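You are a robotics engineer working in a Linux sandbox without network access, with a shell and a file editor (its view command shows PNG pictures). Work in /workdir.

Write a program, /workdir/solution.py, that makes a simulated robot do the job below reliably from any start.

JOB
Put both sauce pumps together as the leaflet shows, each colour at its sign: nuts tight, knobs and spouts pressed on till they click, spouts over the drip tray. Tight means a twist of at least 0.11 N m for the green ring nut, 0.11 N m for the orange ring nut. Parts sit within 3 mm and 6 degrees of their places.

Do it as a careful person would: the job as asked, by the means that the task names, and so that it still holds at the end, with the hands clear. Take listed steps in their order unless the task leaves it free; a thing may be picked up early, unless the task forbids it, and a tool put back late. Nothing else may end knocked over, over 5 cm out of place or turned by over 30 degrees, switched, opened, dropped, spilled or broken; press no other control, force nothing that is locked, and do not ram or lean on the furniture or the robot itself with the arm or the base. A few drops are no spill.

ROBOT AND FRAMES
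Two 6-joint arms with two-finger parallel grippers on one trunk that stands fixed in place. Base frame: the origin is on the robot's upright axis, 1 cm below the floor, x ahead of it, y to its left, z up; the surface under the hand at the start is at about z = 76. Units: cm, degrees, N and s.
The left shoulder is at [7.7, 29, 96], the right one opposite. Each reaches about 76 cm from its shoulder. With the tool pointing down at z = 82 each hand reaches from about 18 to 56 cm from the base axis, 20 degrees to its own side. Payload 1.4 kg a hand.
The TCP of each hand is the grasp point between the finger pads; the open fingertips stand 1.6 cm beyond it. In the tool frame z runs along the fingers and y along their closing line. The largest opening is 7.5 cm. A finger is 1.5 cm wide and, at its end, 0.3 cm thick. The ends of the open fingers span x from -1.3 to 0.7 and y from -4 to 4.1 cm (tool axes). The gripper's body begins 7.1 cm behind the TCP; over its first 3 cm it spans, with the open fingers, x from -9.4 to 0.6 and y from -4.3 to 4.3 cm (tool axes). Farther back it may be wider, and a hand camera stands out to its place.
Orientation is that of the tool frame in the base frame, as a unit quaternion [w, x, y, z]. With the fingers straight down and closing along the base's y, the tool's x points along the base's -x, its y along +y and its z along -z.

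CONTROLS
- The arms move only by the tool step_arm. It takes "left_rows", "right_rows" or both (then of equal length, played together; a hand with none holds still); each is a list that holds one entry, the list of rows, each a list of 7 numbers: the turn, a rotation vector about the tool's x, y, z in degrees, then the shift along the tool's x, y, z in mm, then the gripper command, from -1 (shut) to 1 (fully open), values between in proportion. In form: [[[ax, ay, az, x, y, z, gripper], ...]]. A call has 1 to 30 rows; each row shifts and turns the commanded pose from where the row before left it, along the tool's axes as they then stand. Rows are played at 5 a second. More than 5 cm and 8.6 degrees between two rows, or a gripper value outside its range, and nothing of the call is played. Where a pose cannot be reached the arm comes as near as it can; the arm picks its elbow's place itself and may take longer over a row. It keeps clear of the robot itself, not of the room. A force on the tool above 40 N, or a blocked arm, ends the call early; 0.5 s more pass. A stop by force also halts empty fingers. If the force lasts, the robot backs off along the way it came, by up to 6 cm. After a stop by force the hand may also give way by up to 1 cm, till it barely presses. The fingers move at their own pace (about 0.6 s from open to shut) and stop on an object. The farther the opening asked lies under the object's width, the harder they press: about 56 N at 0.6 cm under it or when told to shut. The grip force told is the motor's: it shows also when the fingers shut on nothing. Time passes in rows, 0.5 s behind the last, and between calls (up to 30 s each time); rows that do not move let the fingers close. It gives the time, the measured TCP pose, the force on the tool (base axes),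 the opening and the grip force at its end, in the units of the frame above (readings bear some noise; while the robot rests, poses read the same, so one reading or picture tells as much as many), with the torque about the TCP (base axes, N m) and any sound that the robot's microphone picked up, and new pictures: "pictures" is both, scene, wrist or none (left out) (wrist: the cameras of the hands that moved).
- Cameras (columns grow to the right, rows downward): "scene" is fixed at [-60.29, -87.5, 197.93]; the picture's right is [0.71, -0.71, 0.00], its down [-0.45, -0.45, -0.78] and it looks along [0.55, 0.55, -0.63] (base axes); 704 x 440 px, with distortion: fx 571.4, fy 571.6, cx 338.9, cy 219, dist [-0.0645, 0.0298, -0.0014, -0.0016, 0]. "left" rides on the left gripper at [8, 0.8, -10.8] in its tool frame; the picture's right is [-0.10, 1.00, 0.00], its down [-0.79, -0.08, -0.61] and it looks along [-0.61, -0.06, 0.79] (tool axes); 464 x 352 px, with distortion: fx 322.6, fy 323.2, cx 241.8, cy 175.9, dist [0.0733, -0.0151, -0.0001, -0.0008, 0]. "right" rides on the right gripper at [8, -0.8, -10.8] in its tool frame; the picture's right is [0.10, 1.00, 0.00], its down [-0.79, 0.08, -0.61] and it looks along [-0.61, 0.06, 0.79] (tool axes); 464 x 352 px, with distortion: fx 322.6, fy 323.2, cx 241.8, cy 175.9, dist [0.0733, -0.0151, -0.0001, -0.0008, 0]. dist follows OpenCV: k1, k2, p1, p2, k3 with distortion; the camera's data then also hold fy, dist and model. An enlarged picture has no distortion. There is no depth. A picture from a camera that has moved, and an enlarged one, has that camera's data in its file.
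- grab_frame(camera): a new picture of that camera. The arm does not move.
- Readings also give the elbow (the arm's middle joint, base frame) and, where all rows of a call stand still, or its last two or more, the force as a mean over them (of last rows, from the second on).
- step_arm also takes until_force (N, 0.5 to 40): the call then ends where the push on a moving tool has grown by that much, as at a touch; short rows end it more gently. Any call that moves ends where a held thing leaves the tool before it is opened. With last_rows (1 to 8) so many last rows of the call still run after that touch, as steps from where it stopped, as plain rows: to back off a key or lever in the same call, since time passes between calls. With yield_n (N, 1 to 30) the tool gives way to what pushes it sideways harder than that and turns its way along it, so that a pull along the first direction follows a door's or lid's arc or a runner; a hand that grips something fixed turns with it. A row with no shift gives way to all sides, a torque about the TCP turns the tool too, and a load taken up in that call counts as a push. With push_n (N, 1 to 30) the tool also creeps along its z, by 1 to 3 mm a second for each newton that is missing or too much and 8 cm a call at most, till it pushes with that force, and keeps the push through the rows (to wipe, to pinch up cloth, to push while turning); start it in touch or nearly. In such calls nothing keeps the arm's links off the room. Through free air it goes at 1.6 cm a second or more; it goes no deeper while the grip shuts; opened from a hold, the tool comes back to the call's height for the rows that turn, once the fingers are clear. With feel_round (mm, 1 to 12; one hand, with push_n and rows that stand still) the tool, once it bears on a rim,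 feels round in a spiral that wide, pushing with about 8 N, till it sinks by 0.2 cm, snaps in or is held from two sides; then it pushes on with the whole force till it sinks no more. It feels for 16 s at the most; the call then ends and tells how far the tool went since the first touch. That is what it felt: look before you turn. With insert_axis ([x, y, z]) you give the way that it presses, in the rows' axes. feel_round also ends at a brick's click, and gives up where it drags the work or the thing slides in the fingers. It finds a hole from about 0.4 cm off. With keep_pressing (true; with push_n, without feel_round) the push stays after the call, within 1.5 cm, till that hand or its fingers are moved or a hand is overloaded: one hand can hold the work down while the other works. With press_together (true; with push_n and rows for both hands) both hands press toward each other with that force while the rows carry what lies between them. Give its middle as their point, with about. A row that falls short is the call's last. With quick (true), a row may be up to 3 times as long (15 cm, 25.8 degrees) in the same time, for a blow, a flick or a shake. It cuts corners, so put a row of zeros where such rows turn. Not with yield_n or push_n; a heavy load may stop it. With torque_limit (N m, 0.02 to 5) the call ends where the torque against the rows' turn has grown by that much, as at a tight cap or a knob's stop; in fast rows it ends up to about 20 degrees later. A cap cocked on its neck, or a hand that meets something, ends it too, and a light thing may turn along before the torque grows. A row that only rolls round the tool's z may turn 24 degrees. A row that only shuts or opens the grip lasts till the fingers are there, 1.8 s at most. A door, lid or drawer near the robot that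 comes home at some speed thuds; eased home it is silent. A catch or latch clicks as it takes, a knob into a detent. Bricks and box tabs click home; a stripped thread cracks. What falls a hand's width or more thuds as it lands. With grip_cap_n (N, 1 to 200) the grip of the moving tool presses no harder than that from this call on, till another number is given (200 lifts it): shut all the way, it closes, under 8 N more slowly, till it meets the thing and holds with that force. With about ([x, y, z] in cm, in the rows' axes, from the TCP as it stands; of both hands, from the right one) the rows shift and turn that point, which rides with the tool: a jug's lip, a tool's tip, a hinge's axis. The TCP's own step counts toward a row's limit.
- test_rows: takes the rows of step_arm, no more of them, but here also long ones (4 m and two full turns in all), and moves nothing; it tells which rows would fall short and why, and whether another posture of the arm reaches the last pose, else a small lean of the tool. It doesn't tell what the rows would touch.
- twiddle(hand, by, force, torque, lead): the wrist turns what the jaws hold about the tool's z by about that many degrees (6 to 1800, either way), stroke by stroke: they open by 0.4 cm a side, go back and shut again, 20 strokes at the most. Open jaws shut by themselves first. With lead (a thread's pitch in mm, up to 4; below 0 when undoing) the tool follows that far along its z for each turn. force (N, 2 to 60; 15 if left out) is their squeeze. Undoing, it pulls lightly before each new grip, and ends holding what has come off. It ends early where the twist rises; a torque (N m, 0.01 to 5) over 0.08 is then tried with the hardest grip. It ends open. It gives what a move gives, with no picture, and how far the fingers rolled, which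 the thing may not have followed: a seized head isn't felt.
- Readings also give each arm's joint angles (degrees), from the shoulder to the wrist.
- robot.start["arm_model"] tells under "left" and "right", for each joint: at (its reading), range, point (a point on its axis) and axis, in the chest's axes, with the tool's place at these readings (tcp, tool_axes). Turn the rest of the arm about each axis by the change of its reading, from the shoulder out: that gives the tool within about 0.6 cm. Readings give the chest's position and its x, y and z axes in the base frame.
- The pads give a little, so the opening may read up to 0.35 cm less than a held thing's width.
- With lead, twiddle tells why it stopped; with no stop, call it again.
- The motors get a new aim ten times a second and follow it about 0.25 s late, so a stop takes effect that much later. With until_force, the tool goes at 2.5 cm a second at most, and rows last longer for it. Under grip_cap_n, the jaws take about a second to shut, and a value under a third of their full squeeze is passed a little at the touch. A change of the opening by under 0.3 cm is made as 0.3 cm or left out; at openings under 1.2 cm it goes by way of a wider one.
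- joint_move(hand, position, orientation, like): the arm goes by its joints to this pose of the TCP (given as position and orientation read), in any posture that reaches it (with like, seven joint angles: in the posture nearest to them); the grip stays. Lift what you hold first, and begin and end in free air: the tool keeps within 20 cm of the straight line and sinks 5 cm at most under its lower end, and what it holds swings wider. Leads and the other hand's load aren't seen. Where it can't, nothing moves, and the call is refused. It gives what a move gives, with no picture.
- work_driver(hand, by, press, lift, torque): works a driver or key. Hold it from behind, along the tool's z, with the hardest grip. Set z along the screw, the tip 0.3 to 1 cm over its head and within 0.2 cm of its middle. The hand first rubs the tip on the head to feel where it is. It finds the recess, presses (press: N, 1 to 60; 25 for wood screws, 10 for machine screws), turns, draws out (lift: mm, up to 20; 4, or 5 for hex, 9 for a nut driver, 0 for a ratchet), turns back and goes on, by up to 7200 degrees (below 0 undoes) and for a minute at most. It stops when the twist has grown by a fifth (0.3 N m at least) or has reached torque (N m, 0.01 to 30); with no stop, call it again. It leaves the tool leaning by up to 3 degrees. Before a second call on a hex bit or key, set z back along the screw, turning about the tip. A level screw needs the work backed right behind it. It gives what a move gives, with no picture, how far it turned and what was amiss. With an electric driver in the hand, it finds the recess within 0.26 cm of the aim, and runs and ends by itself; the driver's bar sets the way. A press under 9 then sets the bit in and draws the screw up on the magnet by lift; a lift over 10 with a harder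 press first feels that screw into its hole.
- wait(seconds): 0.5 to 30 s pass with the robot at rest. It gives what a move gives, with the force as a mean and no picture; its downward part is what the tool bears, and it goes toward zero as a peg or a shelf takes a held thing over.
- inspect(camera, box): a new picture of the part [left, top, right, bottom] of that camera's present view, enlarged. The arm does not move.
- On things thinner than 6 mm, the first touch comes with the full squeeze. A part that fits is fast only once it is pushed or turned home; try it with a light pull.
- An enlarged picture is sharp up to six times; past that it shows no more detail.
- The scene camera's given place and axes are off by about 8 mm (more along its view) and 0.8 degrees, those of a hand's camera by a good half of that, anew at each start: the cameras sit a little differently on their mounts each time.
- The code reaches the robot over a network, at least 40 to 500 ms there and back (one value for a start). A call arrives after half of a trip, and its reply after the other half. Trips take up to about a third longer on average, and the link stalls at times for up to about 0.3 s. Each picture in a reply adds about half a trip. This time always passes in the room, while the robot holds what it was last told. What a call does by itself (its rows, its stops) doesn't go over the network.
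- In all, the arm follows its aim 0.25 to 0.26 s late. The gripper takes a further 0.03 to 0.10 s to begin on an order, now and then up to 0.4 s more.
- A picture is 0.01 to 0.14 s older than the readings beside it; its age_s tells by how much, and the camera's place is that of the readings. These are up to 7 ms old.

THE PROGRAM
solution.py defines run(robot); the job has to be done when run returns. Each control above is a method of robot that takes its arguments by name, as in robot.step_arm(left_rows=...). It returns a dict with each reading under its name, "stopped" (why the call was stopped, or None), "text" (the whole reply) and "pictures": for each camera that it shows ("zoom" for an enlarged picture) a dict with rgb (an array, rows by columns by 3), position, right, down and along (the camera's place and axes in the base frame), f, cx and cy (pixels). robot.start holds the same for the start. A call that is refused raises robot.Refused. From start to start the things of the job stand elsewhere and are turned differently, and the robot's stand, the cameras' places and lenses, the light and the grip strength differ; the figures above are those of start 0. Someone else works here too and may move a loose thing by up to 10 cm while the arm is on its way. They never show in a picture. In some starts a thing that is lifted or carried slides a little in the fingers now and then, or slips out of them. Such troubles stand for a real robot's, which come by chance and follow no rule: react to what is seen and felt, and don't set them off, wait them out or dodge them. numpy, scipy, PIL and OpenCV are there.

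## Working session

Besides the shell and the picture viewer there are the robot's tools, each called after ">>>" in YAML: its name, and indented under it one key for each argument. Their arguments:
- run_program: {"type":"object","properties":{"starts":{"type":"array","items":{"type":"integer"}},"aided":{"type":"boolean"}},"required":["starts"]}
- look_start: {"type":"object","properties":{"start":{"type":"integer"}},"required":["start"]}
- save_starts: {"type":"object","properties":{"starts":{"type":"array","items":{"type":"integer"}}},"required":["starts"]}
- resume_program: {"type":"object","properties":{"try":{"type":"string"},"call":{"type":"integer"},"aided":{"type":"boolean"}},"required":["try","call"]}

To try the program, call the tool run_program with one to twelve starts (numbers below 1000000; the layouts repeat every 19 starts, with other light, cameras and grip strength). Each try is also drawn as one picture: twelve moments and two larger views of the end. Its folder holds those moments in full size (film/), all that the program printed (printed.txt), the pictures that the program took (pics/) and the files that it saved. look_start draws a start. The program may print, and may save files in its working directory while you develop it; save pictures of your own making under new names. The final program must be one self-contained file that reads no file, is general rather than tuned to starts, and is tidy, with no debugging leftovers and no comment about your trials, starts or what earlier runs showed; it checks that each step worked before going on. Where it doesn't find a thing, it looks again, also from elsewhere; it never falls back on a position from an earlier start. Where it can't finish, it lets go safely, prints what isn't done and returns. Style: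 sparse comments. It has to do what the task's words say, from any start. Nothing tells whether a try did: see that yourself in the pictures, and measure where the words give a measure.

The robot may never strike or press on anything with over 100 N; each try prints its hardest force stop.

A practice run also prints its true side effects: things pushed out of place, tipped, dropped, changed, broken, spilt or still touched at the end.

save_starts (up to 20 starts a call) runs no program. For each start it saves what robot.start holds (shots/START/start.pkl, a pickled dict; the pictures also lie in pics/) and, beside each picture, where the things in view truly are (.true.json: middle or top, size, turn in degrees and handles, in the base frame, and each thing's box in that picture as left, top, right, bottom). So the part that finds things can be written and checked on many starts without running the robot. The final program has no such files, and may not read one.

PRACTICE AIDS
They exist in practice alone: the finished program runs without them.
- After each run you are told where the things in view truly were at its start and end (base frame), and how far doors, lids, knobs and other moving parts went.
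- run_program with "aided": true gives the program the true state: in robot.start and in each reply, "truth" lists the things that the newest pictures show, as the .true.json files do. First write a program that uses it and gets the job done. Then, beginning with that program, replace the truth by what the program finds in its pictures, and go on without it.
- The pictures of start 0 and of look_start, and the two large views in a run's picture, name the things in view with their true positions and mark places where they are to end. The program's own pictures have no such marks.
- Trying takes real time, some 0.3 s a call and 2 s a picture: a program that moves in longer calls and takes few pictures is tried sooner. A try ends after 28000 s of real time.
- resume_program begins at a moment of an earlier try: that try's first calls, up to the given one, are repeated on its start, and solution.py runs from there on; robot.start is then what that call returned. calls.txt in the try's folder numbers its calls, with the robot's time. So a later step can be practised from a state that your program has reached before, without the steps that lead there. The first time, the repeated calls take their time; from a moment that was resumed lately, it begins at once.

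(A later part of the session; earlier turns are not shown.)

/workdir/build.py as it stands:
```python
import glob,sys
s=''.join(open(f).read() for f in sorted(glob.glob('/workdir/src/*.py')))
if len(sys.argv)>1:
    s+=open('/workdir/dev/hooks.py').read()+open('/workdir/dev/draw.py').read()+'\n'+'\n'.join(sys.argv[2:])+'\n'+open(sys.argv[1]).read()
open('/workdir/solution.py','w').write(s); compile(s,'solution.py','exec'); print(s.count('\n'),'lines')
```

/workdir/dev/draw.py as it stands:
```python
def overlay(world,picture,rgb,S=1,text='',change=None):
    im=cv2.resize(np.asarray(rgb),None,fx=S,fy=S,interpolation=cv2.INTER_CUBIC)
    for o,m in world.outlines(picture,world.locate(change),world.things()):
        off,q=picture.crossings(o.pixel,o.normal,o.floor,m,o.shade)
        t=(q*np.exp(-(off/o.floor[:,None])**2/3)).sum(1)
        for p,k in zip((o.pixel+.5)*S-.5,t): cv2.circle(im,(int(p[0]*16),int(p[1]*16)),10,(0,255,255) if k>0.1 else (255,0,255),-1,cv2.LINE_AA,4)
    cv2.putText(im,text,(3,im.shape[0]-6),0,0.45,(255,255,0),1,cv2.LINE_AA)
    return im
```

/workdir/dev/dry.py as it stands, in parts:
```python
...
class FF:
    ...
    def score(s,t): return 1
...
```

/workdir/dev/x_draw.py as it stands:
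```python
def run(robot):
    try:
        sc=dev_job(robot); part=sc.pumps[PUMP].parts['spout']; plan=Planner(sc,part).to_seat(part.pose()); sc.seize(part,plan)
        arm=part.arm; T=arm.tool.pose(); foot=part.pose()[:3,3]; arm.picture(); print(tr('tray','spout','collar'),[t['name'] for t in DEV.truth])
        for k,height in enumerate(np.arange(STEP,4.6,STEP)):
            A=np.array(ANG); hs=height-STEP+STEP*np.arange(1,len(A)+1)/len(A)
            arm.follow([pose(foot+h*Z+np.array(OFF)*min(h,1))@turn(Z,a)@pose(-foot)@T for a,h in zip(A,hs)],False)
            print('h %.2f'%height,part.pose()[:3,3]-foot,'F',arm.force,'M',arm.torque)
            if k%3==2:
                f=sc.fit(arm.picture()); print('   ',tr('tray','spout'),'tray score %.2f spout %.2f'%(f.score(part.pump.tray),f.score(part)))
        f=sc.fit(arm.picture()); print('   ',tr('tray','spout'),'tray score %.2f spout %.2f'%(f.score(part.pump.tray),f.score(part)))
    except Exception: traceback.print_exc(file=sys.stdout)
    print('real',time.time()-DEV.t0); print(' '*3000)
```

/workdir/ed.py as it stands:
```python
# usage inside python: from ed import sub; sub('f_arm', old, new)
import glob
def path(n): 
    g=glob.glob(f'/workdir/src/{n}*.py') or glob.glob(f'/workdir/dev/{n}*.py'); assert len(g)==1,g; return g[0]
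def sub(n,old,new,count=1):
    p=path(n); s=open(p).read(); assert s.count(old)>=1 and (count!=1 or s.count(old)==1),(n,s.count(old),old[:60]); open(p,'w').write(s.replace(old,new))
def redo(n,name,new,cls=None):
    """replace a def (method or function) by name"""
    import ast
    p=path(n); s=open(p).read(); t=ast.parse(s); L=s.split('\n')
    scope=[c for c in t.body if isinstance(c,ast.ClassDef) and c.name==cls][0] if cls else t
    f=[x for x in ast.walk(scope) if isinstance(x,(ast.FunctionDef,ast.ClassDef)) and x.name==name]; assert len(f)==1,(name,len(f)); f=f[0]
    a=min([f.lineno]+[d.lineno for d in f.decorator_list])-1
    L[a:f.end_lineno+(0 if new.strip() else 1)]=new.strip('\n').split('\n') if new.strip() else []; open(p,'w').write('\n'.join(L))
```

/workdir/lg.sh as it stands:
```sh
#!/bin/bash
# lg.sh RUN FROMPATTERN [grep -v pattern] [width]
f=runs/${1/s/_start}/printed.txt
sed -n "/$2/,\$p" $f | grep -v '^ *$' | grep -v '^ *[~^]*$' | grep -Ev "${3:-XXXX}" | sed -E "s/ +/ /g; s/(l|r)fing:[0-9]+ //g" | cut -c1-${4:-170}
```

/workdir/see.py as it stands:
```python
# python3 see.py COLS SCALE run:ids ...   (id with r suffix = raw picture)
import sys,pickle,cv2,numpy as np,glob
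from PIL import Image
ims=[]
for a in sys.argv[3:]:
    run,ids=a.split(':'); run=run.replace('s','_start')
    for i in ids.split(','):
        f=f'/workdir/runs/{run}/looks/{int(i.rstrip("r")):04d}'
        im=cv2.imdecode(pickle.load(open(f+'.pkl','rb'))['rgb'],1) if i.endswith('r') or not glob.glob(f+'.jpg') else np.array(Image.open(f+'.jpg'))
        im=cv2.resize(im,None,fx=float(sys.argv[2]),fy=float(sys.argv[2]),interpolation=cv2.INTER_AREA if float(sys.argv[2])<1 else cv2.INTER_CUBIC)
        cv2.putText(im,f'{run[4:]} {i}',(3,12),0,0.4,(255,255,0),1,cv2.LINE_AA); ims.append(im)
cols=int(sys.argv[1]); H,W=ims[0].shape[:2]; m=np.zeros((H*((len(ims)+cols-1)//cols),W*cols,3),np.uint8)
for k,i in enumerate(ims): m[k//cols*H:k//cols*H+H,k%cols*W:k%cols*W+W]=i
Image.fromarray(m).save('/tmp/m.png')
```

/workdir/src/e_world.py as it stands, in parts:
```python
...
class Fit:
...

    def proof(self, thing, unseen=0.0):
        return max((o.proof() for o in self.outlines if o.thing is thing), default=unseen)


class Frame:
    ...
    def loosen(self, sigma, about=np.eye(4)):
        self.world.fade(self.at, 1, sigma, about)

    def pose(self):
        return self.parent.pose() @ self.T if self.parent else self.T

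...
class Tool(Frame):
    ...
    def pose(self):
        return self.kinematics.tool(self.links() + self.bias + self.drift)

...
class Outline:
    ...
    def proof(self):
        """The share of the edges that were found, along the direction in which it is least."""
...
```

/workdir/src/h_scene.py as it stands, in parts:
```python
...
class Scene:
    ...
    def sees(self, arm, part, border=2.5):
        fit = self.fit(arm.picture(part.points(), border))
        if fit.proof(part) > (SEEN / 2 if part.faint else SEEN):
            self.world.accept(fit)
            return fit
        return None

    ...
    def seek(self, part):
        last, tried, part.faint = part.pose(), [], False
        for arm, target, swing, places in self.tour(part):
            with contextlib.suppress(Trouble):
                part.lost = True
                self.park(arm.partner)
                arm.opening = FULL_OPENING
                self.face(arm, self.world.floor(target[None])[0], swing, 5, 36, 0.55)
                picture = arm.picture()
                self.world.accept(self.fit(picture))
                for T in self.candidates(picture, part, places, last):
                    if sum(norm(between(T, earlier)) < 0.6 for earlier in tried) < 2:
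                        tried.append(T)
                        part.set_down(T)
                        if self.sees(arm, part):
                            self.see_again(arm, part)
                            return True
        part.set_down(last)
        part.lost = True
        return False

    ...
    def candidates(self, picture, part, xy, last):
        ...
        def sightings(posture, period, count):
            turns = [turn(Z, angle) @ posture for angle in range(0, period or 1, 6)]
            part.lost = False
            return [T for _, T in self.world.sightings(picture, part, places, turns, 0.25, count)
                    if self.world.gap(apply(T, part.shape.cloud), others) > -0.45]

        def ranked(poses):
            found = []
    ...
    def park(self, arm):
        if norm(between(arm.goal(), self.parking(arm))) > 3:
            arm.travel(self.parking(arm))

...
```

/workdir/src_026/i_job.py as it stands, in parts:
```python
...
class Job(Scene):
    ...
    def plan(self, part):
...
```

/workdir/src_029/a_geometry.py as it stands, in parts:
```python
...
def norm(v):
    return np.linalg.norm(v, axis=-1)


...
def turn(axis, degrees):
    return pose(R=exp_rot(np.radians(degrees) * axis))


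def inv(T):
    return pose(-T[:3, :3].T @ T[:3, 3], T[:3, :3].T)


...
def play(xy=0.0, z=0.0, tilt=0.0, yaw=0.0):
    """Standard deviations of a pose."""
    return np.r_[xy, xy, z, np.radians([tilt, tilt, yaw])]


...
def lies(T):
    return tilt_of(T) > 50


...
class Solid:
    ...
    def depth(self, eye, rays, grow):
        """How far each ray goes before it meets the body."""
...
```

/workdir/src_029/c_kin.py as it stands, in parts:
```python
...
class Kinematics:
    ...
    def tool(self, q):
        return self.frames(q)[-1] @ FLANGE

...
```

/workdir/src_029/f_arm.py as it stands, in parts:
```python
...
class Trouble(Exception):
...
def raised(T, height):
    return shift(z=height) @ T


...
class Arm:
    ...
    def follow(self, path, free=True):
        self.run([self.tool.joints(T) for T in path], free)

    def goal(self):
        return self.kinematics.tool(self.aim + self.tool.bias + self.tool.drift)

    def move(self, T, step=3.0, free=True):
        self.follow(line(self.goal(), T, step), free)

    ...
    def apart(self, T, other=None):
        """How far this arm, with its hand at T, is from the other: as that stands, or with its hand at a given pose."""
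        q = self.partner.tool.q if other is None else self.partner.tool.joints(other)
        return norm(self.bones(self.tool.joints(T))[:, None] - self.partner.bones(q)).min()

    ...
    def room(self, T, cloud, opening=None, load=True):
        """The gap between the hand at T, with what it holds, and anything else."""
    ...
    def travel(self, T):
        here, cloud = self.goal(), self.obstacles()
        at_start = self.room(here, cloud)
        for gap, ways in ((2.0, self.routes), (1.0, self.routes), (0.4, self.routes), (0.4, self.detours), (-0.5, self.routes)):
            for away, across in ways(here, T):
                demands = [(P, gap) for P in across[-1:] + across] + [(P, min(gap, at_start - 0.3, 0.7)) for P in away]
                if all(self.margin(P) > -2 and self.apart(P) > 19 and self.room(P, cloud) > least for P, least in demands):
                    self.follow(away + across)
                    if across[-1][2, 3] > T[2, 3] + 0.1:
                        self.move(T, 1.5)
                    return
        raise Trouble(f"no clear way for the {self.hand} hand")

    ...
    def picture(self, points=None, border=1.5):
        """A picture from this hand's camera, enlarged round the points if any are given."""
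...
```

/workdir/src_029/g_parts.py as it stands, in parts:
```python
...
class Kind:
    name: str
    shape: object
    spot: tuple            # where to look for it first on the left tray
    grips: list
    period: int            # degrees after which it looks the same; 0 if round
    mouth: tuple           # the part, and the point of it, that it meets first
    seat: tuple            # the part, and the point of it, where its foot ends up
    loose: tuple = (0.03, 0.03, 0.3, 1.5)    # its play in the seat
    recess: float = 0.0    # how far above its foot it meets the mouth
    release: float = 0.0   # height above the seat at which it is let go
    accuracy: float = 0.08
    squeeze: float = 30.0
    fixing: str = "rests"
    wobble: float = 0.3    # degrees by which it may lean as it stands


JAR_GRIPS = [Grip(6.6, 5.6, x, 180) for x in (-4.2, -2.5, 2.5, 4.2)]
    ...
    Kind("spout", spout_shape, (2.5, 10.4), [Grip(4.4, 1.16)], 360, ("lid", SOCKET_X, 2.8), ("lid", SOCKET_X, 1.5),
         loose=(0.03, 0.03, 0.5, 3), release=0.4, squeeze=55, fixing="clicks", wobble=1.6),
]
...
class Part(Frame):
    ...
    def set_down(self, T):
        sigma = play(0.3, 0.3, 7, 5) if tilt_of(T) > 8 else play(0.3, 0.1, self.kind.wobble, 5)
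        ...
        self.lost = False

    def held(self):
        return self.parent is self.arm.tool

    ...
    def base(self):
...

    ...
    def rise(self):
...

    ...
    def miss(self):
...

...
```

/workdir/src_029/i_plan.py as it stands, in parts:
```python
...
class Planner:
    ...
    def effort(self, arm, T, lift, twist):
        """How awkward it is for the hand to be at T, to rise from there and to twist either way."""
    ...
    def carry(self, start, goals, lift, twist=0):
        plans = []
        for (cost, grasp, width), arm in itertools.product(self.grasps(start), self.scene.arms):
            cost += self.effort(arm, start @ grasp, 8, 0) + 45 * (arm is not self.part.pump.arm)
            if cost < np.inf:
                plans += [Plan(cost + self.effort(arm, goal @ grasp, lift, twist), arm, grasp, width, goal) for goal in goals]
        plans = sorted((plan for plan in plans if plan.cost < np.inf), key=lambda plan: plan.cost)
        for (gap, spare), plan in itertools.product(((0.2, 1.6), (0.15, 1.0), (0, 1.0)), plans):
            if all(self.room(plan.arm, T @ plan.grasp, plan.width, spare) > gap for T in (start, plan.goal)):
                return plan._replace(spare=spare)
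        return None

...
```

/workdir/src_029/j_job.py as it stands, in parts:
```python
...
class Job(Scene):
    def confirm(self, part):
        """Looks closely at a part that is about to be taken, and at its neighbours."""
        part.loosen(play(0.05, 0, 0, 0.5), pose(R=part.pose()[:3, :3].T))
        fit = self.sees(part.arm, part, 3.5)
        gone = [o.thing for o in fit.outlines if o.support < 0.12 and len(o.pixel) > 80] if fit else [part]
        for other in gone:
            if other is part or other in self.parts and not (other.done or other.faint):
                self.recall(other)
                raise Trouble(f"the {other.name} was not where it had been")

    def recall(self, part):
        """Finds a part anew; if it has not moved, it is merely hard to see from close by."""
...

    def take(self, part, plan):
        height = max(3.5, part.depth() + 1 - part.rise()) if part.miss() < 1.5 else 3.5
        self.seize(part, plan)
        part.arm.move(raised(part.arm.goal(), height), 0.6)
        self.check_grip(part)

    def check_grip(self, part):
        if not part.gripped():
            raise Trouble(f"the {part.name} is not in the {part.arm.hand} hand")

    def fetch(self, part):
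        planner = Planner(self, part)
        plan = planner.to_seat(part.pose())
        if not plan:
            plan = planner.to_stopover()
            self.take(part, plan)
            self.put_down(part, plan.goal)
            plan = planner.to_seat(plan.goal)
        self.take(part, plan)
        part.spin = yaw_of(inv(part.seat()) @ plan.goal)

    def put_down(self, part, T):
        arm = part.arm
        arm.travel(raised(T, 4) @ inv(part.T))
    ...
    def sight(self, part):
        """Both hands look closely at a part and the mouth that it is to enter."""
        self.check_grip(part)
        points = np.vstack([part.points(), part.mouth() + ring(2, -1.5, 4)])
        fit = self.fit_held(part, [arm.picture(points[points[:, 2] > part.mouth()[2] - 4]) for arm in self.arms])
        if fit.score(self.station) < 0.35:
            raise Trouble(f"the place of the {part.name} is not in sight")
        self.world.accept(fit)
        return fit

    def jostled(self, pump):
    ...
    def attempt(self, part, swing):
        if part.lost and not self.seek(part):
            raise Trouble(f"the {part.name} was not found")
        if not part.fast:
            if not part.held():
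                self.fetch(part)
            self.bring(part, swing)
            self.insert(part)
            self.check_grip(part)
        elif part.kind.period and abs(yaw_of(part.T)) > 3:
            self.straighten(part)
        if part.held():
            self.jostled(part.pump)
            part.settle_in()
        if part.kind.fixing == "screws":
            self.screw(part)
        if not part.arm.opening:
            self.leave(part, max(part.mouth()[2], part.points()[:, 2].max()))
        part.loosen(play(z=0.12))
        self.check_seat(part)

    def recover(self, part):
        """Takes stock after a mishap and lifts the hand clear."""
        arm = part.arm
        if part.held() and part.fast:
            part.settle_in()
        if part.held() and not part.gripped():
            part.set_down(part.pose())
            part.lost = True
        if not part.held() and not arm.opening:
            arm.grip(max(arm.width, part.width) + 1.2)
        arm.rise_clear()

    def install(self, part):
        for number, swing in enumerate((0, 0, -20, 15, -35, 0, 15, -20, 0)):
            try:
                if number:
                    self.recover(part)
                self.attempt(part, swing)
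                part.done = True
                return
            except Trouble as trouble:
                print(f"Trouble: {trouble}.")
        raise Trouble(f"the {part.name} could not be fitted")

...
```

```bash
cd /workdir && cut -c1-230 runs/030_start20/printed.txt | tail -24; python3 see.py 4 1 030s20:$(ls runs/030_start20/looks/*.pkl | tail -4 | sed 's/.*\/0*//;s/.pkl/r/' | paste -sd,)
```

```text
  sees[240] green spout True 0.83 [47.09 35.22 75.76] yaw -3.4 tilt 2.0
  settle[241] err [-0.08 -0.14  0.03] F [ 1.1 -0.9  1. ]
   look 242 l x1.3 lfing:80 lfing:81 gtray:85 gknob:50 gspou:81
  sees[242] green spout True 0.78 [47.1  35.26 75.75] yaw -3.3 tilt 1.7
  move[243] left err [-0.08  0.09  0.13] F [ 0.8 -0.4  0.3] M [-0.06  0.06 -0.02]
  grip[244] left (0, 55) width 1.09 F [-1.2  0.   0.9] grip 59.9
collar [34.6, 30.0, 76.9] y-92 t0 | collar [32.3, -22.1, 76.9] y-94 t0 ['sauce station', 'sauce jar', 'green jar lid', 'green pump barrel', 'valve ball', 'pump spring', 'green piston', 'portion collar', 'sauce jar', 'orange jar li
h 0.40 [-0.01  0.06  0.02] F [ 0.8 -0.3 -0.3] M [ 0.02  0.   -0.02]
h 0.80 [0.04 0.08 0.36] F [ 2.7  1.2 -0.9] M [ 0.   -0.02 -0.01]
h 1.20 [0.07 0.04 0.86] F [1.8 0.7 0.1] M [-0.02  0.07  0.  ]
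     tray score 0.69 spout 0.61
h 1.60 [0.02 0.07 1.13] F [ 1.8  0.8 -0.5] M [ 0.03  0.04 -0.06]
h 2.00 [0.04 0.05 1.59] F [ 2.   0.6 -0.2] M [ 0.02  0.02 -0.03]
h 2.40 [0.03 0.04 1.97] F [2.  0.1 0.3] M [-0.02  0.   -0.01]
     tray score 0.68 spout 0.62
h 2.80 [ 0.13 -0.14  2.4 ] F [3.4 0.6 0.1] M [ 0.    0.03 -0.04]
h 3.20 [ 0.17 -0.23  2.8 ] F [ 3.   0.7 -0.6] M [-0.04  0.   -0.05]
h 3.60 [ 0.12 -0.26  3.17] F [ 0.7 -0.4 -0.9] M [-0.04 -0.02 -0.01]
     tray score 0.72 spout 0.61
h 4.00 [ 0.   -0.15  3.35] F [ 1.7  0.3 -1.2] M [-0.02  0.    0.01]
h 4.40 [ 0.   -0.29  3.75] F [ 0.9  0.4 -0.1] M [-0.01  0.01  0.  ]
     tray score 0.72 spout 0.60
real 514.2093014717102
                                                                                                                                                                                                                                      
```

View /tmp/m.png

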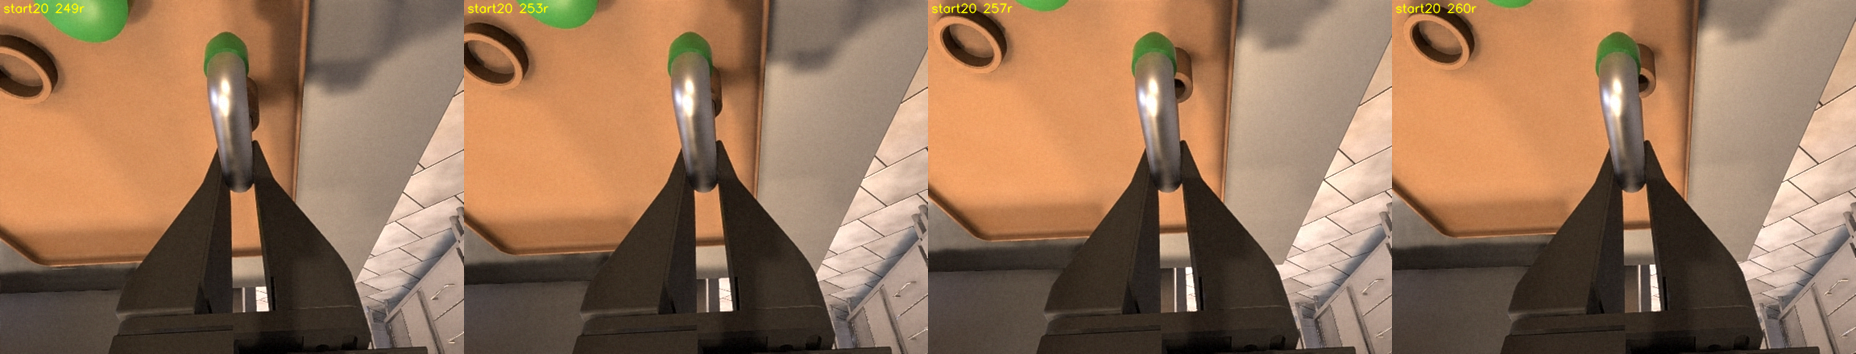

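```bash
cd /workdir && python3 build.py dev/x_draw.py 'FROM="029s20",236' 'PUMP=0' 'STEP=0.4' 'ANG=(7,14,7,0,-7,-14,-7,0)' 'OFF=(-0.5,0.5,0)'
```

```text
2087 lines
```

>>> resume_program:
  try: "029_start20"
  call: 236
  aided: true

```text
start 20: the program ran to its end; ended at 486 s after 25 calls; force stops 0; side effects: pumps spout tartare is still touched; picture: runs/031_start20/film.png
truly, at the start (base frame, cm): sauce station middle [45.5, 3.3, 77.9], turned -94.0 degrees; sauce jar middle [55.2, 20.5, 80.3], turned -92.0 degrees; green jar lid middle [55.6, 31.0, 77.5], turned -92.0 degrees; green pump barrel middle [43.1, 19.0, 80.9], turned -92.0 degrees; valve ball middle [32.3, 3.0, 76.4], turned -157.0 degrees; pump spring middle [34.3, 24.4, 78.1], turned -92.0 degrees; green piston middle [43.4, 25.8, 80.3], turned -92.0 degrees; portion collar middle [34.6, 29.9, 76.9], turned -92.0 degrees; sauce jar middle [53.8, -14.9, 80.3], turned -94.0 degrees; orange jar lid middle [53.2, -25.4, 77.5], turned -94.0 degrees; orange pump barrel middle [42.0, -12.2, 80.9], turned -94.0 degrees; valve ball middle [36.6, -10.7, 76.9], turned -99.0 degrees; pump spring middle [32.7, -16.6, 78.1], turned -94.0 degrees; orange piston middle [41.6, -19.0, 80.3], turned -94.0 degrees; portion collar middle [32.3, -22.1, 76.9], turned -94.0 degrees; green ring nut middle [34.8, 35.9, 76.9], turned -92.0 degrees
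truly, at the end (base frame, cm): sauce station middle [45.5, 3.3, 77.9], turned -94.0 degrees; sauce jar middle [49.2, 8.0, 80.6], turned -94.0 degrees; green jar lid middle [49.2, 8.1, 85.6], turned -94.0 degrees; green pump barrel middle [51.5, 8.0, 82.7], turned -94.0 degrees; valve ball middle [32.3, 3.0, 76.4], turned -157.0 degrees; green piston middle [51.5, 8.0, 88.4], turned -98.0 degrees; portion collar middle [34.3, 30.5, 76.9], turned -92.0 degrees; sauce jar middle [53.8, -14.9, 80.3], turned -94.0 degrees; orange jar lid middle [53.2, -25.4, 77.5], turned -94.0 degrees; orange pump barrel middle [42.0, -12.2, 80.9], turned -94.0 degrees; valve ball middle [36.6, -10.7, 76.9], turned -99.0 degrees; pump spring middle [32.7, -16.6, 78.1], turned -94.0 degrees; orange piston middle [41.6, -19.0, 80.3], turned -94.0 degrees; portion collar middle [32.3, -22.1, 76.9], turned -94.0 degrees; green ring nut middle [34.5, 36.4, 77.0], turned -92.0 degrees; green pump knob middle [39.8, 31.7, 77.3], turned -92.0 degrees
```

```bash
cd /workdir && cut -c1-130 runs/031_start20/printed.txt | tail -17
```

```text
h 0.40 [-0.08  0.16  0.07] F [ 1.5 -0.5 -0.8] M [ 0.14  0.11 -0.04]
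h 0.80 [-0.18  0.39  0.32] F [ 2.6 -1.4 -1.4] M [ 0.13  0.06 -0.01]
h 1.20 [-0.29  0.44  0.84] F [ 2.3 -0.1  0.6] M [ 0.12  0.09 -0.04]
     tray score 0.69 spout 0.63
h 1.60 [-0.34  0.51  1.07] F [ 0.2 -0.9  0.1] M [-0.01 -0.05 -0.03]
h 2.00 [-0.35  0.51  1.47] F [ 2.9  0.1 -0.8] M [ 0.   -0.03  0.03]
h 2.40 [-0.34  0.53  1.97] F [ 3.6  0.2 -0.5] M [ 0.01  0.   -0.01]
     tray score 0.71 spout 0.64
h 2.80 [-0.43  0.59  2.42] F [ 0.5 -0.6 -0.9] M [-0.01 -0.01 -0.06]
h 3.20 [-0.6   0.67  2.66] F [2.8 0.3 0. ] M [-0.01  0.   -0.04]
h 3.60 [-0.65  0.64  2.93] F [ 0.2  0.2 -1. ] M [-0.01  0.02 -0.03]
     tray score 0.71 spout 0.64
h 4.00 [-0.49  0.69  3.45] F [ 2.3  0.4 -0.7] M [-0.04  0.   -0.01]
h 4.40 [-0.71  0.63  3.67] F [ 1.5  0.6 -0.7] M [ 0.    0.   -0.01]
     tray score 0.72 spout 0.64
real 74.68381810188293
                                                                                                                                  
```

```bash
cd /workdir && cat > e.py <<'E'
from ed import *
sub('g','''    wobble: float = 0.3    # degrees by which it may lean as it stands
''','''    wobble: float = 0.3    # degrees by which it may lean as it stands
    wiggle: float = 0.0    # degrees by which it is twisted out of a snug holder
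''')
sub('g','wobble=1.6)','wobble=1.6, wiggle=14)')
sub('i','''self.effort(arm, start @ grasp, 8, 0)''','''self.effort(arm, start @ grasp, 8, self.part.kind.wiggle * (not lies(start)))''')
redo('j','take','''
    def take(self, part, plan):
        arm, height = plan.arm, max(3.5, part.depth() + 1 - part.rise()) if part.miss() < 1.5 else 3.5
        self.seize(part, plan)
        if part.kind.wiggle and not lies(part.origin):
            self.twist_out(part)
        else:
            arm.move(raised(arm.goal(), height), 0.6)
        self.check_grip(part)

    def twist_out(self, part):
        """Turning to and fro keeps a stem from jamming in its holder and lifting that too."""
        arm, T, foot = part.arm, part.arm.tool.pose(), pose(part.pose()[:3, 3])
        angles = part.kind.wiggle * np.tile([0.5, 1, 0.5, 0, -0.5, -1, -0.5, 0], 12)
        for _ in range(3):
            arm.follow([raised(foot, 0.05 * i) @ turn(Z, angle) @ inv(foot) @ T for i, angle in enumerate(angles)], free=False)
            if not self.fit(arm.picture()).missing() & {part.pump.tray, part.base()}:
                return
            arm.move(raised(T, 0.5), 0.4, free=False)
        part.set_down(part.origin)
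        part.lost = True
        raise Trouble(f"the {part.name} does not come out of its holder")
''')
sub('e','''    def proof(self, thing, unseen=0.0):
        return max((o.proof() for o in self.outlines if o.thing is thing), default=unseen)
''','''    def proof(self, thing):
        return max((o.proof() for o in self.outlines if o.thing is thing), default=0.0)

    def missing(self):
        """The things that should be in plain view and are not."""
        return {o.thing for o in self.outlines if o.support < (0.2 if o.thing.shape.floors else 0.12) and len(o.pixel) > 80}
''')
redo('j','confirm','''
    def confirm(self, part):
        """Looks closely at a part that is about to be taken, and at its neighbours."""
        part.loosen(play(0.05, 0, 0, 0.5), pose(R=part.pose()[:3, :3].T))
        fit = self.sees(part.arm, part, 3.5)
        gone = [other for other in self.parts if other in fit.missing() and not (other.done or other.faint)] if fit else [part]
        if gone:
            self.recall(gone[0])
            raise Trouble(f"the {gone[0].name} was not where it had been")
''')
sub('j','''        if part.lost and not self.seek(part):
            raise Trouble(f"the {part.name} was not found")
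''','''        if part.lost and not self.recall(part):
            raise Trouble(f"the {part.name} was not found")
''')
sub('j','''        else:
            part.lost = False

    def seize''','''        else:
            part.lost = False
        return not part.lost

    def seize''')
sub('j','''            raise Trouble(f"the place of the {part.name} is not in sight")
''','''            raise Trouble(f"the place of the {part.name} is not in sight")
        if fit.proof(part) < 0.22 and not isinstance(part.shape, Sphere):
            raise Trouble(f"the {part.name} is not to be seen in the hand")
''')
sub('f','''        at_start = self.room(here, cloud)
''','''        at_start, apart = self.room(here, cloud), min(19, self.apart(here) - 1)
''')
sub('f','self.apart(P) > 19 and','self.apart(P) > apart and')
E
python3 e.py; grep -n "unseen" src/*.py
```

```text
(no output)
```

```bash
cd /workdir && cat > /tmp/errs.py <<'E'
import glob,re,numpy as np
E=[]
for f in sorted(glob.glob('/workdir/runs/0*/printed.txt')):
    if f.split('/')[3][:3]<'024': continue
    for l in open(f):
        m=re.search(r'(travel|move)\[(\d+)\].* err \[([^\]]*)\]',l)
        if m: E.append((np.linalg.norm([float(x) for x in m[3].split()]),f.split('/')[3],l.strip()[:130]))
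E.sort(reverse=True); print(len(E))
for e in E[:25]: print(round(e[0],2),*e[1:])
E
python3 /tmp/errs.py; grep -h gauge_friction runs/02[5-9]*/printed.txt | cut -c1-80
```

```text
1800
6.08 029_start20 travel[276] left to [45.    7.65 99.06] err [1.76 3.42 4.71] q [-28.  36. -47.  83.  16. -23.]
2.69 029_start20 move[247] left err [0.13 0.06 2.69] F [-5.5  4.8  2.6] M [-0.96 -0.16 -0.21]
2.54 027_start24 move[269] left err [-1.1   0.58 -2.22] F [ 0.2  0.3 -2.8] M [-0.05 -0.04  0.03]
2.33 026_start4 move[115] right err [-0.61 -0.37 -2.22] F [ 1.3 -0.5 -2. ] M [-0.01 -0.02 -0.03]
2.16 029_start20 move[275] left err [-0.86  0.59 -1.89] F [-0.1 -0.8 -5.6] M [ 0.38 -0.06 -0.02]
2.15 027_start23 travel[286] left to [ 28.    42.03 102.  ] err [-0.66  0.08  2.04] q [27. -4.  3. 80. -4. 23.]
2.14 027_start26 move[148] left err [-0.73  0.29 -1.99] F [ 0.6 -0.5 -2.1] M [-0.01 -0.05 -0.01]
2.12 026_start6 move[70] left err [-0.74  0.45 -1.94] F [-0.5  0.5 -2.5] M [-0.02 -0.02 -0.01]
2.11 027_start26 move[74] left err [-0.49  0.36 -2.02] F [-1.1  0.4 -1.9] M [-0.04  0.01 -0.01]
1.99 026_start6 move[280] left err [-0.07  0.73 -1.85] F [ 2.8 -2.7 -1.9] M [-0.04  0.02  0.  ]
1.89 026_start6 move[135] left err [-0.69  0.34 -1.73] F [ 2.2 -0.4 -2. ] M [-0.02 -0.03 -0.04]
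1.87 027_start23 move[138] left err [-0.7  -0.15 -1.73] F [-0.8 -0.3 -2.1] M [-0.01 -0.06  0.  ]
1.72 029_start20 move[246] left err [-0.84  0.33 -1.46] F [-0.5  0.3 -4.6] M [ 0.31 -0.06  0.02]
1.62 026_start2 move[71] left err [-0.33  0.3  -1.56] F [-0.6  0.1 -1.6] M [-0.01  0.02  0.02]
1.6 027_start24 move[163] right err [-0.49  0.26 -1.5 ] F [ 1.6 -0.7 -2.2] M [ 0.    0.02 -0.01]
1.53 026_start2 travel[248] left to [52.36  5.2  90.18] err [-0.37  0.3  -1.45] q [-26.  55. -45.  64.   1.  -5.]
1.53 026_start2 move[248] left err [-0.37  0.3  -1.45] F [ 3.7 -2.6 -0.1] M [0.03 0.02 0.  ]
1.51 027_start24 move[273] left err [-0.1  -0.02 -1.51] F [-2.9  1.6 -0.4] M [ 0.01 -0.02 -0.01]
1.48 027_start24 move[362] left err [-0.88  0.38 -1.13] F [-3.7 -0.4  0. ] M [ 0.01 -0.09  0.04]
1.47 027_start26 move[887] left err [-0.02 -0.16  1.46] F [-3.8  1.2 -1. ] M [-0.04  0.    0.  ]
1.43 026_start2 move[133] left err [-0.39  0.19 -1.36] F [-2.1  0.4 -1.1] M [ 0.01 -0.04  0.02]
1.42 027_start24 travel[274] left to [47.44  7.39 93.83] err [-0.01  0.05 -1.42] q [-28.  34. -16.  50.   1.  -3.]
1.41 027_start24 move[132] left err [-0.53  0.21 -1.29] F [-0.2  0.2 -2.3] M [ 0.01 -0.06 -0.05]
1.39 026_start6 move[109] right err [-0.7  -0.03 -1.2 ] F [-0.2  0.7 -2.5] M [-0.01 -0.02 -0.03]
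1.39 027_start23 move[190] right err [0.36 0.05 1.34] F [ 1.2  1.8 -0.1] M [-0.01  0.03  0.01]
  gauge_friction[4] [0.25 0.32 0.46 0.46 0.79 0.2 ]
  gauge_friction[21] [0.18 0.65 0.76 0.81 0.54 0.56]
  gauge_friction[4] [0.33 0.52 0.53 0.5  0.38 0.52]
  gauge_friction[21] [0.11 0.4  0.61 0.46 0.52 0.29]
  gauge_friction[4] [0.39 0.59 0.79 0.87 0.38 0.82]
  gauge_friction[21] [0.27 0.47 0.53 0.53 0.57 0.42]
  gauge_friction[4] [0.11 0.53 0.52 0.66 0.77 0.2 ]
  gauge_friction[21] [0.48 0.53 0.63 0.79 0.66 0.7 ]
  gauge_friction[4] [0.27 0.36 0.3  0.43 0.82 0.28]
  gauge_friction[21] [0.11 0.45 0.59 0.77 0.7  0.22]
  gauge_friction[4] [0.22 0.42 0.45 0.43 0.48 0.31]
  gauge_friction[21] [0.34 0.67 0.75 0.75 0.41 0.48]
  gauge_friction[4] [0.21 0.67 0.71 0.67 0.5  0.47]
  gauge_friction[23] [0.16 0.44 0.71 0.64 0.47 0.25]
  gauge_friction[4] [0.11 0.39 0.46 0.64 0.52 0.38]
  gauge_friction[21] [0.24 0.8  0.78 0.74 0.6  0.58]
  gauge_friction[4] [0.11 0.76 0.67 0.63 0.77 0.18]
  gauge_friction[21] [0.3  0.46 0.48 0.66 0.6  0.35]
  gauge_friction[4] [0.3  0.4  0.57 0.46 0.61 0.35]
  gauge_friction[21] [0.23 0.54 0.69 0.58 0.38 0.53]
  gauge_friction[4] [0.24 0.6  0.72 0.87 0.55 0.28]
  gauge_friction[21] [0.25 0.56 0.49 0.5  0.66 0.3 ]
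  gauge_friction[4] [0.51 0.59 0.52 0.54 0.34 0.53]
  gauge_friction[21] [0.19 0.59 0.61 0.64 0.29 0.54]
```

```bash
cd /workdir && cat > e.py <<'E'
from ed import *
redo('j','twist_out','''
    def twist_out(self, part):
        """Turning to and fro keeps a stem from jamming in its holder and lifting that too."""
        arm, T, foot = part.arm, part.arm.tool.pose(), pose(part.pose()[:3, 3])
        holder = self.station if part.miss() < 1.5 else part.pump.tray
        at_rest = self.fit(arm.picture()).score(holder)
        angles = part.kind.wiggle * np.tile([0.5, 1, 0.5, 0, -0.5, -1, -0.5, 0], 12)
        for _ in range(3):
            arm.follow([raised(foot, 0.05 * i) @ turn(Z, angle) @ inv(foot) @ T for i, angle in enumerate(angles)], free=False)
            if self.fit(arm.picture()).score(holder) > at_rest / 2 - 0.05:
                return
            arm.move(raised(T, 0.5), 0.4, free=False)
        part.lose(part.origin)
        raise Trouble(f"the {part.name} does not come out of its holder")
''')
sub('e','''(0.2 if o.thing.shape.floors else 0.12)''','0.12')
sub('g','''    def held(self):''','''    def lose(self, T):
        self.set_down(T)
        self.lost = True

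    def held(self):''')
sub('h','''        part.set_down(last)
        part.lost = True
''','''        part.lose(last)
''')
sub('j','''            part.set_down(part.pose())
            part.lost = True
''','''            part.lose(part.pose())
''')
sub('f','''min(19, self.apart(here) - 1)''','''min(19, self.apart(here) - 1) if self.apart(T) > 19 else 19''')
sub('j','''                if number:
                    self.recover(part)
''','''                if number:
                    self.recover(part)
                if number == 5:
                    self.put_back(part)
''')
sub('j','''                self.recover(part)
                self.park(part.arm.partner)
                if part.held():
                    self.put_down(part, part.origin)
''','''                self.recover(part)
                self.put_back(part)
''')
sub('j','''    def install(self''','''    def put_back(self, part):
        if part.held():
            self.park(part.arm.partner)
            self.put_down(part, part.origin)

    def install(self''')
E
python3 e.py; python3 dev/dry.py 44,3,0 2>&1 | tail -5; python3 build.py dev/x_fall.py 'SPLIT=46.5' 'NAMES=["spout"]' 'DROP=dict(spout=(4,-4,-1,20))' 'FROM="029s20",236'
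```

```text
    ~~~~~~~~~~~~^^^^^^
  File "/workdir/src/j_job.py", line 15, in confirm
    gone = [other for other in self.parts if other in fit.missing() and not (other.done or other.faint)] if fit else [part]
                                                      ^^^^^^^^^^^
AttributeError: 'FF' object has no attribute 'missing'
2131 lines
```

>>> resume_program:
  try: "029_start20"
  call: 236
  aided: true

```text
start 20: the program ran to its end; ended at 759 s after 173 calls; force stops 0; side effects: none; picture: runs/032_start20/film.png
truly, at the start (base frame, cm): sauce station middle [45.5, 3.3, 77.9], turned -94.0 degrees; sauce jar middle [55.2, 20.5, 80.3], turned -92.0 degrees; green jar lid middle [55.6, 31.0, 77.5], turned -92.0 degrees; green pump barrel middle [43.1, 19.0, 80.9], turned -92.0 degrees; valve ball middle [32.3, 3.0, 76.4], turned -157.0 degrees; pump spring middle [34.3, 24.4, 78.1], turned -92.0 degrees; green piston middle [43.4, 25.8, 80.3], turned -92.0 degrees; portion collar middle [34.6, 29.9, 76.9], turned -92.0 degrees; sauce jar middle [53.8, -14.9, 80.3], turned -94.0 degrees; orange jar lid middle [53.2, -25.4, 77.5], turned -94.0 degrees; orange pump barrel middle [42.0, -12.2, 80.9], turned -94.0 degrees; valve ball middle [36.6, -10.7, 76.9], turned -99.0 degrees; pump spring middle [32.7, -16.6, 78.1], turned -94.0 degrees; orange piston middle [41.6, -19.0, 80.3], turned -94.0 degrees; portion collar middle [32.3, -22.1, 76.9], turned -94.0 degrees; green ring nut middle [34.8, 35.9, 76.9], turned -92.0 degrees
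truly, at the end (base frame, cm): sauce station middle [45.5, 3.3, 77.9], turned -94.0 degrees; sauce jar middle [49.2, 7.9, 80.6], turned -94.0 degrees; green jar lid middle [49.2, 7.9, 85.6], turned -95.0 degrees; green pump barrel middle [51.4, 7.8, 82.7], turned -93.0 degrees; valve ball middle [32.3, 3.0, 76.4], turned -157.0 degrees; green piston middle [51.4, 7.9, 88.4], turned -93.0 degrees; portion collar middle [34.5, 30.2, 76.9], turned -93.0 degrees; sauce jar middle [53.8, -14.9, 80.3], turned -94.0 degrees; orange jar lid middle [53.2, -25.4, 77.5], turned -94.0 degrees; orange pump barrel middle [42.0, -12.2, 80.9], turned -94.0 degrees; valve ball middle [36.6, -10.7, 76.9], turned -99.0 degrees; pump spring middle [32.7, -16.6, 78.1], turned -94.0 degrees; orange piston middle [41.6, -19.0, 80.3], turned -94.0 degrees; portion collar middle [32.3, -22.1, 76.9], turned -94.0 degrees; green ring nut middle [34.8, 36.2, 77.0], turned -93.0 degrees; green pump knob middle [39.7, 31.6, 77.3], turned -95.0 degrees
```

```bash
cd /workdir && ./lg.sh 032s20 '== green spout' ' look \|travel' 170 | head -120
```

```text
== green spout @call 236 t=441 real=1
 to_seat[236] green spout left cost 9 lean 15 pad [0. 0. 4.4] goal [45.5 7.56 85.76] yaw -5.3 tilt 0.0
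 travel[237] right to [ 28. -34. 102.] err [ 0.25 -0.05 0.08] q [ -9. -11. 13. 74. 3. -10.]
 move[239] left err [-0.11 0.15 0.04] F [ 2.1 -0.7 1.5] M [-0.02 0.09 0.04]
 travel[239] left to [46.99 35.45 86.24] err [-0.11 0.15 0.04] q [10. 32. -0. 47. -5. 10.]
 look 240 l x1.5 gtray:82 gspou:81
 sees[240] green spout True 0.81 [47.12 35.21 75.76] yaw -3.4 tilt 1.9
 settle[242] err [ 0.01 -0.02 -0.04] F [-1.1 -0.1 0.2]
 look 243 l x1.3 gtray:84 gspou:79
 sees[243] green spout True 0.77 [47.11 35.21 75.76] yaw -3.4 tilt 1.9
 move[244] left err [ 0.08 -0.03 0.15] F [ 1.3 -0.1 0.6] M [-0.02 0.01 0. ]
 grip[245] left (0, 55) width 1.06 F [ 0.3 -1. 1.1] grip 59.9
 move[252] left err [-0.11 -0.15 0.07] F [-3.5 0.9 0.3] M [-0.04 -0.05 -0.01]
 grip[253] left (4.16,) width 4.15 F [-1.4 0. -0.1] grip 0.0
 grip[254] left (0, 30) width 0.0 F [-1.7 0.6 -0.8] grip 0.1
== dropped green spout @call 254 t=490 real=62
Trouble: the green spout is not in the left hand.
 grip[255] left (2.36,) width 2.4 F [-1.4 -0.4 0.9] grip 0.1
 move[256] left err [-0.08 -0.11 0.16] F [-0.6 -0.2 0.5] M [-0.02 0. 0. ]
 travel[257] left to [ 37.96 26.13 100.44] err [ 0.02 0.22 -0.07] q [ -6. 17. -11. 81. 0. -0.]
 look 258 l x1.0 stat:60 gtray:70 gjar:61 glid:73 gbarr:51 gknob:78 otray:72 ojar:25
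 travel[259] left to [42.66 31.01 97.33] err [ 0.21 -0.24 0.17] q [ 3. 26. -18. 78. -0. -1.]
 look 260 l x1.0 stat:69 gtray:81 gjar:55 glid:81 gbarr:56 gknob:4
 sees[261] green spout False 0.26 [47.29 24.34 75.72] yaw -25.0 tilt 0.6
 sees[262] green spout False 0.26 [69.47 26.43 75.19] yaw 172.2 tilt 1.0
 sees[263] green spout False 0.30 [68.15 26.48 75.19] yaw 173.0 tilt 0.4
 sees[264] green spout False 0.01 [50.93 32.74 79.86] yaw -2.9 tilt 18.7
 look 265 l x3.3 gtray:66 gspou:66
 sees[265] green spout True 0.64 [50.71 22.77 75.71] yaw -106.7 tilt 78.4
 travel[266] left to [41.38 30.4 88.11] err [-0.39 -0.07 -0.43] q [ 4. 15. 21. 41. -12. 35.]
 look 267 l x1.0 stat:69 gtray:69 gjar:49 gknob:71 olid:30
 sees[268] green spout False 0.39 [50.68 22.76 75.74] yaw -106.7 tilt 78.3
 travel[269] left to [40.67 22. 88.11] err [-0.35 0.11 -0.28] q [-13. 15. 21. 42. 14. -43.]
 look 270 l x1.0 stat:58 gtray:83 gnut:69 gcoll:49 gknob:50
 look 271 l x3.0 gtray:73 gspou:56
 sees[271] green spout True 0.48 [50.53 22.81 75.87] yaw -106.7 tilt 76.3
 to_seat[271] green spout left cost 231 lean 60 pad [0. 0. 2.9] goal [45.44 7.49 85.83] yaw -20.2 tilt 0.0
 travel[272] left to [47.59 23.79 82.37] err [ 0.62 -0.16 0.59] q [-5. 34. 4. 37. -6. 7.]
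 sees[273] green spout False 0.38 [50.53 22.81 76.28] yaw -106.7 tilt 76.3
 travel[274] left to [ 37.91 26.17 100.44] err [ 0.05 -0.05 0.15] q [ -6. 17. -12. 82. -0. -1.]
 look 275 l x1.0 stat:63 gtray:76 gjar:61 glid:76 gbarr:55 gknob:76 otray:75 ojar:45
 travel[276] left to [42.49 22.9 97.33] err [-0.04 0.17 -0.03] q [ -9. 27. -19. 78. 0. -0.]
 look 277 l x1.0 stat:62 gtray:81 gjar:52 glid:77 gbarr:56 otray:74 ojar:53
 look 278 l x3.2 gtray:75 gspou:65
 sees[278] green spout True 0.66 [50.23 22.69 76.37] yaw -109.5 tilt 77.9
 travel[279] left to [41.07 30.52 88.66] err [-0.11 -0.03 -0.25] q [ 4. 14. 20. 43. -12. 36.]
 look 280 l x1.0 stat:71 gtray:74 gjar:61 glid:52 gknob:61 otray:57 ojar:52 olid:48
 look 281 l x2.8 gtray:70 gspou:70
 sees[281] green spout True 0.65 [50.22 22.68 76.37] yaw -109.5 tilt 78.0
Trouble: the green spout was not where it had been.
 move[282] left err [-0.07 0.02 -0.03] F [2.4 0.1 0.5] M [0.02 0.05 0.06]
 to_seat[282] green spout left cost 236 lean 60 pad [0. 0. 2.9] goal [45.45 7.47 85.8 ] yaw -5.1 tilt 0.0
 travel[283] left to [47.25 23.72 82.2 ] err [0.2 0.13 0.42] q [-9. 31. 11. 30. 3. 12.]
 look 284 l x1.4 gtray:82 gspou:71
 sees[284] green spout True 0.65 [50.23 22.69 76.37] yaw -109.4 tilt 78.1
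 settle[285] err [-0.16 0. -0.05] F [-0.3 -0.7 0.6]
 look 286 l x1.3 gtray:84 gspou:73
 sees[286] green spout True 0.69 [50.23 22.69 76.37] yaw -109.5 tilt 78.1
 move[287] left err [-0.01 -0.09 -0.05] F [ 0.3 -0.7 1. ] M [-0.04 0.05 -0.03]
 grip[288] left (0, 55) width 1.08 F [ 0.1 -0.1 0.8] grip 59.8
 move[289] left err [-0.16 0.16 -0.35] F [-0.1 0.3 -0.3] M [-0.01 -0.08 0.01]
 [290] step_arm: None ['left hand out of reach, approached as far as the arm can: row 24 (row 24: joint 4 at its end (1 is at the shoulder); short by 0.4 cm and 3.0 degre
 move[292] left err [-0.27 0.4 -0.68] F [1.1 0.2 0.3] M [ 0.03 0.03 -0.03]
 travel[292] left to [45.75 8.23 91.29] err [-0.27 0.4 -0.68] q [ -6. 59. -28. 84. -58. -67.]
 travel[293] right to [ 29.76 -8.4 100.25] err [-0.03 -0.16 -0.28] q [43. -3. 13. 54. 2. -1.]
 look 294 r x1.0 stat:70 gtray:76 gjar:63 glid:76 gbarr:73 gball:58 gpist:62 gnut:63 gcoll:79 gknob:51 gspou:61 otray:76 ojar:82 obarr:73
 likeliest[296] green spout score 0.63 proof 0.68 station 0.73
 look 295 l x1.7 stat:52 glid:73 gbarr:79 gspou:68 otray:83
 look 296 r x3.6 gtray:48 gjar:64 glid:83 gbarr:78 gpist:72 gspou:68
 sight[296] green spout 0.63 off [-0.48 0.65 1.53] yaw -0.0 tilt 3.8 pad [-0.01 -0.02 2.9 ] lean 59.9
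 settle[297] err [0.02 0. 0.12] F [-1.1 -1.1 0.3]
 likeliest[299] green spout score 0.65 proof 0.69 station 0.73
 look 298 l x1.6 stat:49 glid:68 gbarr:69 gball:54 gspou:70 otray:82 ojar:54
 look 299 r x3.5 gtray:57 gjar:64 glid:85 gbarr:81 gpist:73 gspou:72
 sight[299] green spout 0.65 off [-0. -0.03 1.96] yaw 0.3 tilt 0.6 pad [-0.02 -0.03 2.91] lean 59.8
 move[300] left err [-0.03 0.05 0.25] F [ 1.3 -1. 1.1] M [-0.01 0.09 0. ]
 work_in[300] True rise 0.65 goal 0.80 miss 0.03
 move[301] left err [-0.02 0.05 0.13] F [-0.1 -0.3 0.5] M [-0.02 0.03 0.06]
 work_in[301] True rise 0.28 goal 0.55 miss 0.03
 grip[302] left (2.3600000000000003,) width 2.38 F [0.4 0. 0.7] grip 0.2
 move[303] left err [ 0.16 0.1 -0.01] F [ 2.4 0.5 -0.4] M [-0.04 -0.01 -0.01]
 likeliest[305] green spout score 0.69 proof 0.76 station 0.73
 look 304 l x2.3 stat:56 glid:75 gball:73 gspou:70
 look 305 r x4.2 gtray:82 gjar:55 glid:83 gbarr:74 gpist:77 gspou:78
Trouble: the green spout is not properly in its place.
 move[306] left err [ 0.12 0.14 -0.05] F [2.3 0.7 0. ] M [-0.02 0. -0.01]
 to_seat[306] green spout left cost 19 lean 20 pad [0. 0. 4.4] goal [45.54 7.47 85.76] yaw -4.7 tilt 0.2
 travel[307] right to [ 28. -34. 102.] err [-0.1 0.18 -0.01] q [ -9. -12. 14. 74. 3. -9.]
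 [308] step_arm: None ['left hand out of reach, approached as far as the arm can: row 14 (row 14: joint 4 at its end (1 is at the shoulder); short by 0.4 cm and 6.0 degre
 travel[308] left to [44.92 6.89 96.16] err [-3.67 1.04 -0.43] q [-14. 45. -30. 87. -37. -45.]
 look 309 l x1.8 stat:55 gtray:54 glid:72 gbarr:73 gspou:69 otray:83 ojar:45
 sees[309] green spout True 0.67 [45.57 7.54 85.89] yaw -6.0 tilt 10.3
 [310] step_arm: None ['left hand out of reach, approached as far as the arm can: row 1 (row 1: joint 4 at its end (1 is at the shoulder); short by 0.3 cm and 5.0 degrees
 [311] step_arm: None ['left hand out of reach, approached as far as the arm can: row 1 (row 1: joint 4 at its end (1 is at the shoulder); short by 0.3 cm and 4.0 degrees
 [312] step_arm: None ['left hand out of reach, approached as far as the arm can: row 1 (row 1: joint 4 at its end (1 is at the shoulder); short by 0.3 cm and 3.0 degrees
 [313] step_arm: None ['left hand out of reach, approached as far as the arm can: row 2 (row 2: joint 4 at its end (1 is at the shoulder); short by 0.5 cm and 8.0 degrees
 settle[313] err [-3.93 0.4 0.75] F [ 1.1 -0.4 0.1]
 look 314 l x1.6 stat:57 gtray:83 glid:69 gbarr:74 gpist:53 gspou:71 otray:85 ojar:47
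 sees[314] green spout True 0.68 [45.57 7.5 85.89] yaw -6.4 tilt 10.4
 move[315] left err [-0.14 -0.24 -0.36] F [-0.3 0.3 0.9] M [ 0.04 0.05 -0.02]
 move[316] left err [-0.21 -0.06 -1.03] F [0.6 0.3 1.3] M [-0.01 -0.03 0.01]
 move[317] left err [-0.19 -0.1 -0.76] F [ 2.8 -1.7 0.2] M [0.03 0.06 0. ]
Trouble: the left hand met something at the green spout.
 move[318] left err [-0.13 -0.14 1.39] F [-1.6 1.4 -0.7] M [-0.05 -0.05 0.04]
 to_seat[318] green spout left cost 19 lean 20 pad [0. 0. 4.4] goal [45.52 7.44 85.76] yaw -4.6 tilt 0.1
 move[320] left err [-0.11 -0.09 0.65] F [ 0.3 0.7 -0.5] M [-0.03 0.01 -0.03]
 travel[320] left to [44.92 6.81 96.16] err [-0.11 -0.09 0.65] q [-34. 33. -26. 67. 9. 3.]
 sees[321] green spout False 0.24 [45.57 7.5 85.89] yaw -6.4 tilt 10.4
 travel[322] left to [ 37.95 26.21 100.42] err [-0.37 -0.18 -0.2 ] q [ -6. 16. -10. 82. -0. -2.]
 look 323 l x1.0 stat:59 gtray:76 gjar:57 glid:66 gbarr:35 gknob:76 otray:75 ojar:38
 travel[324] left to [ 35.68 12.1 105.21] err [ 0.13 -0.19 0.25] q [-30. 14. -20. 82. -1. -0.]
 look 325 l x1.0 stat:64 gtray:83 gjar:44 glid:60 gbarr:66 gpist:65 otray:79 ojar:66 olid:36 obarr:59 oball:27 ospri:79 opist:68 onut:56 ocoll:56 oknob:62 ospou:48
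 look 326 l x3.3 stat:80 gjar:63 glid:70 gbarr:76 gpist:70 gspou:76 otray:81 ojar:57
 sees[326] green spout True 0.76 [45.53 7.39 85.61] yaw 5.4 tilt 5.3
 travel[327] left to [ 39.84 14.02 101.03] err [ 0.12 0.39 -0.24] q [-22. 16. -11. 71. -12. 35.]
 look 328 l x1.0 stat:61 gtray:71 gjar:59 glid:78 gbarr:71 gball:75 gpist:45 otray:81 ojar:71 olid:30 obarr:56 oball:19 ospri:69 onut:45 ocoll:65
 look 329 l x3.0 stat:66 gjar:58 glid:82 gbarr:62 gspou:75 otray:72 ojar:54 obarr:69
 sees[329] green spout True 0.72 [45.52 7.39 85.61] yaw 5.4 tilt 5.3
Trouble: the green spout was not where it had been.
 move[330] left err [ 0.05 0.16 -0.2 ] F [ 1.4 -1.4 0.7] M [ 0.04 -0.02 0.02]
```

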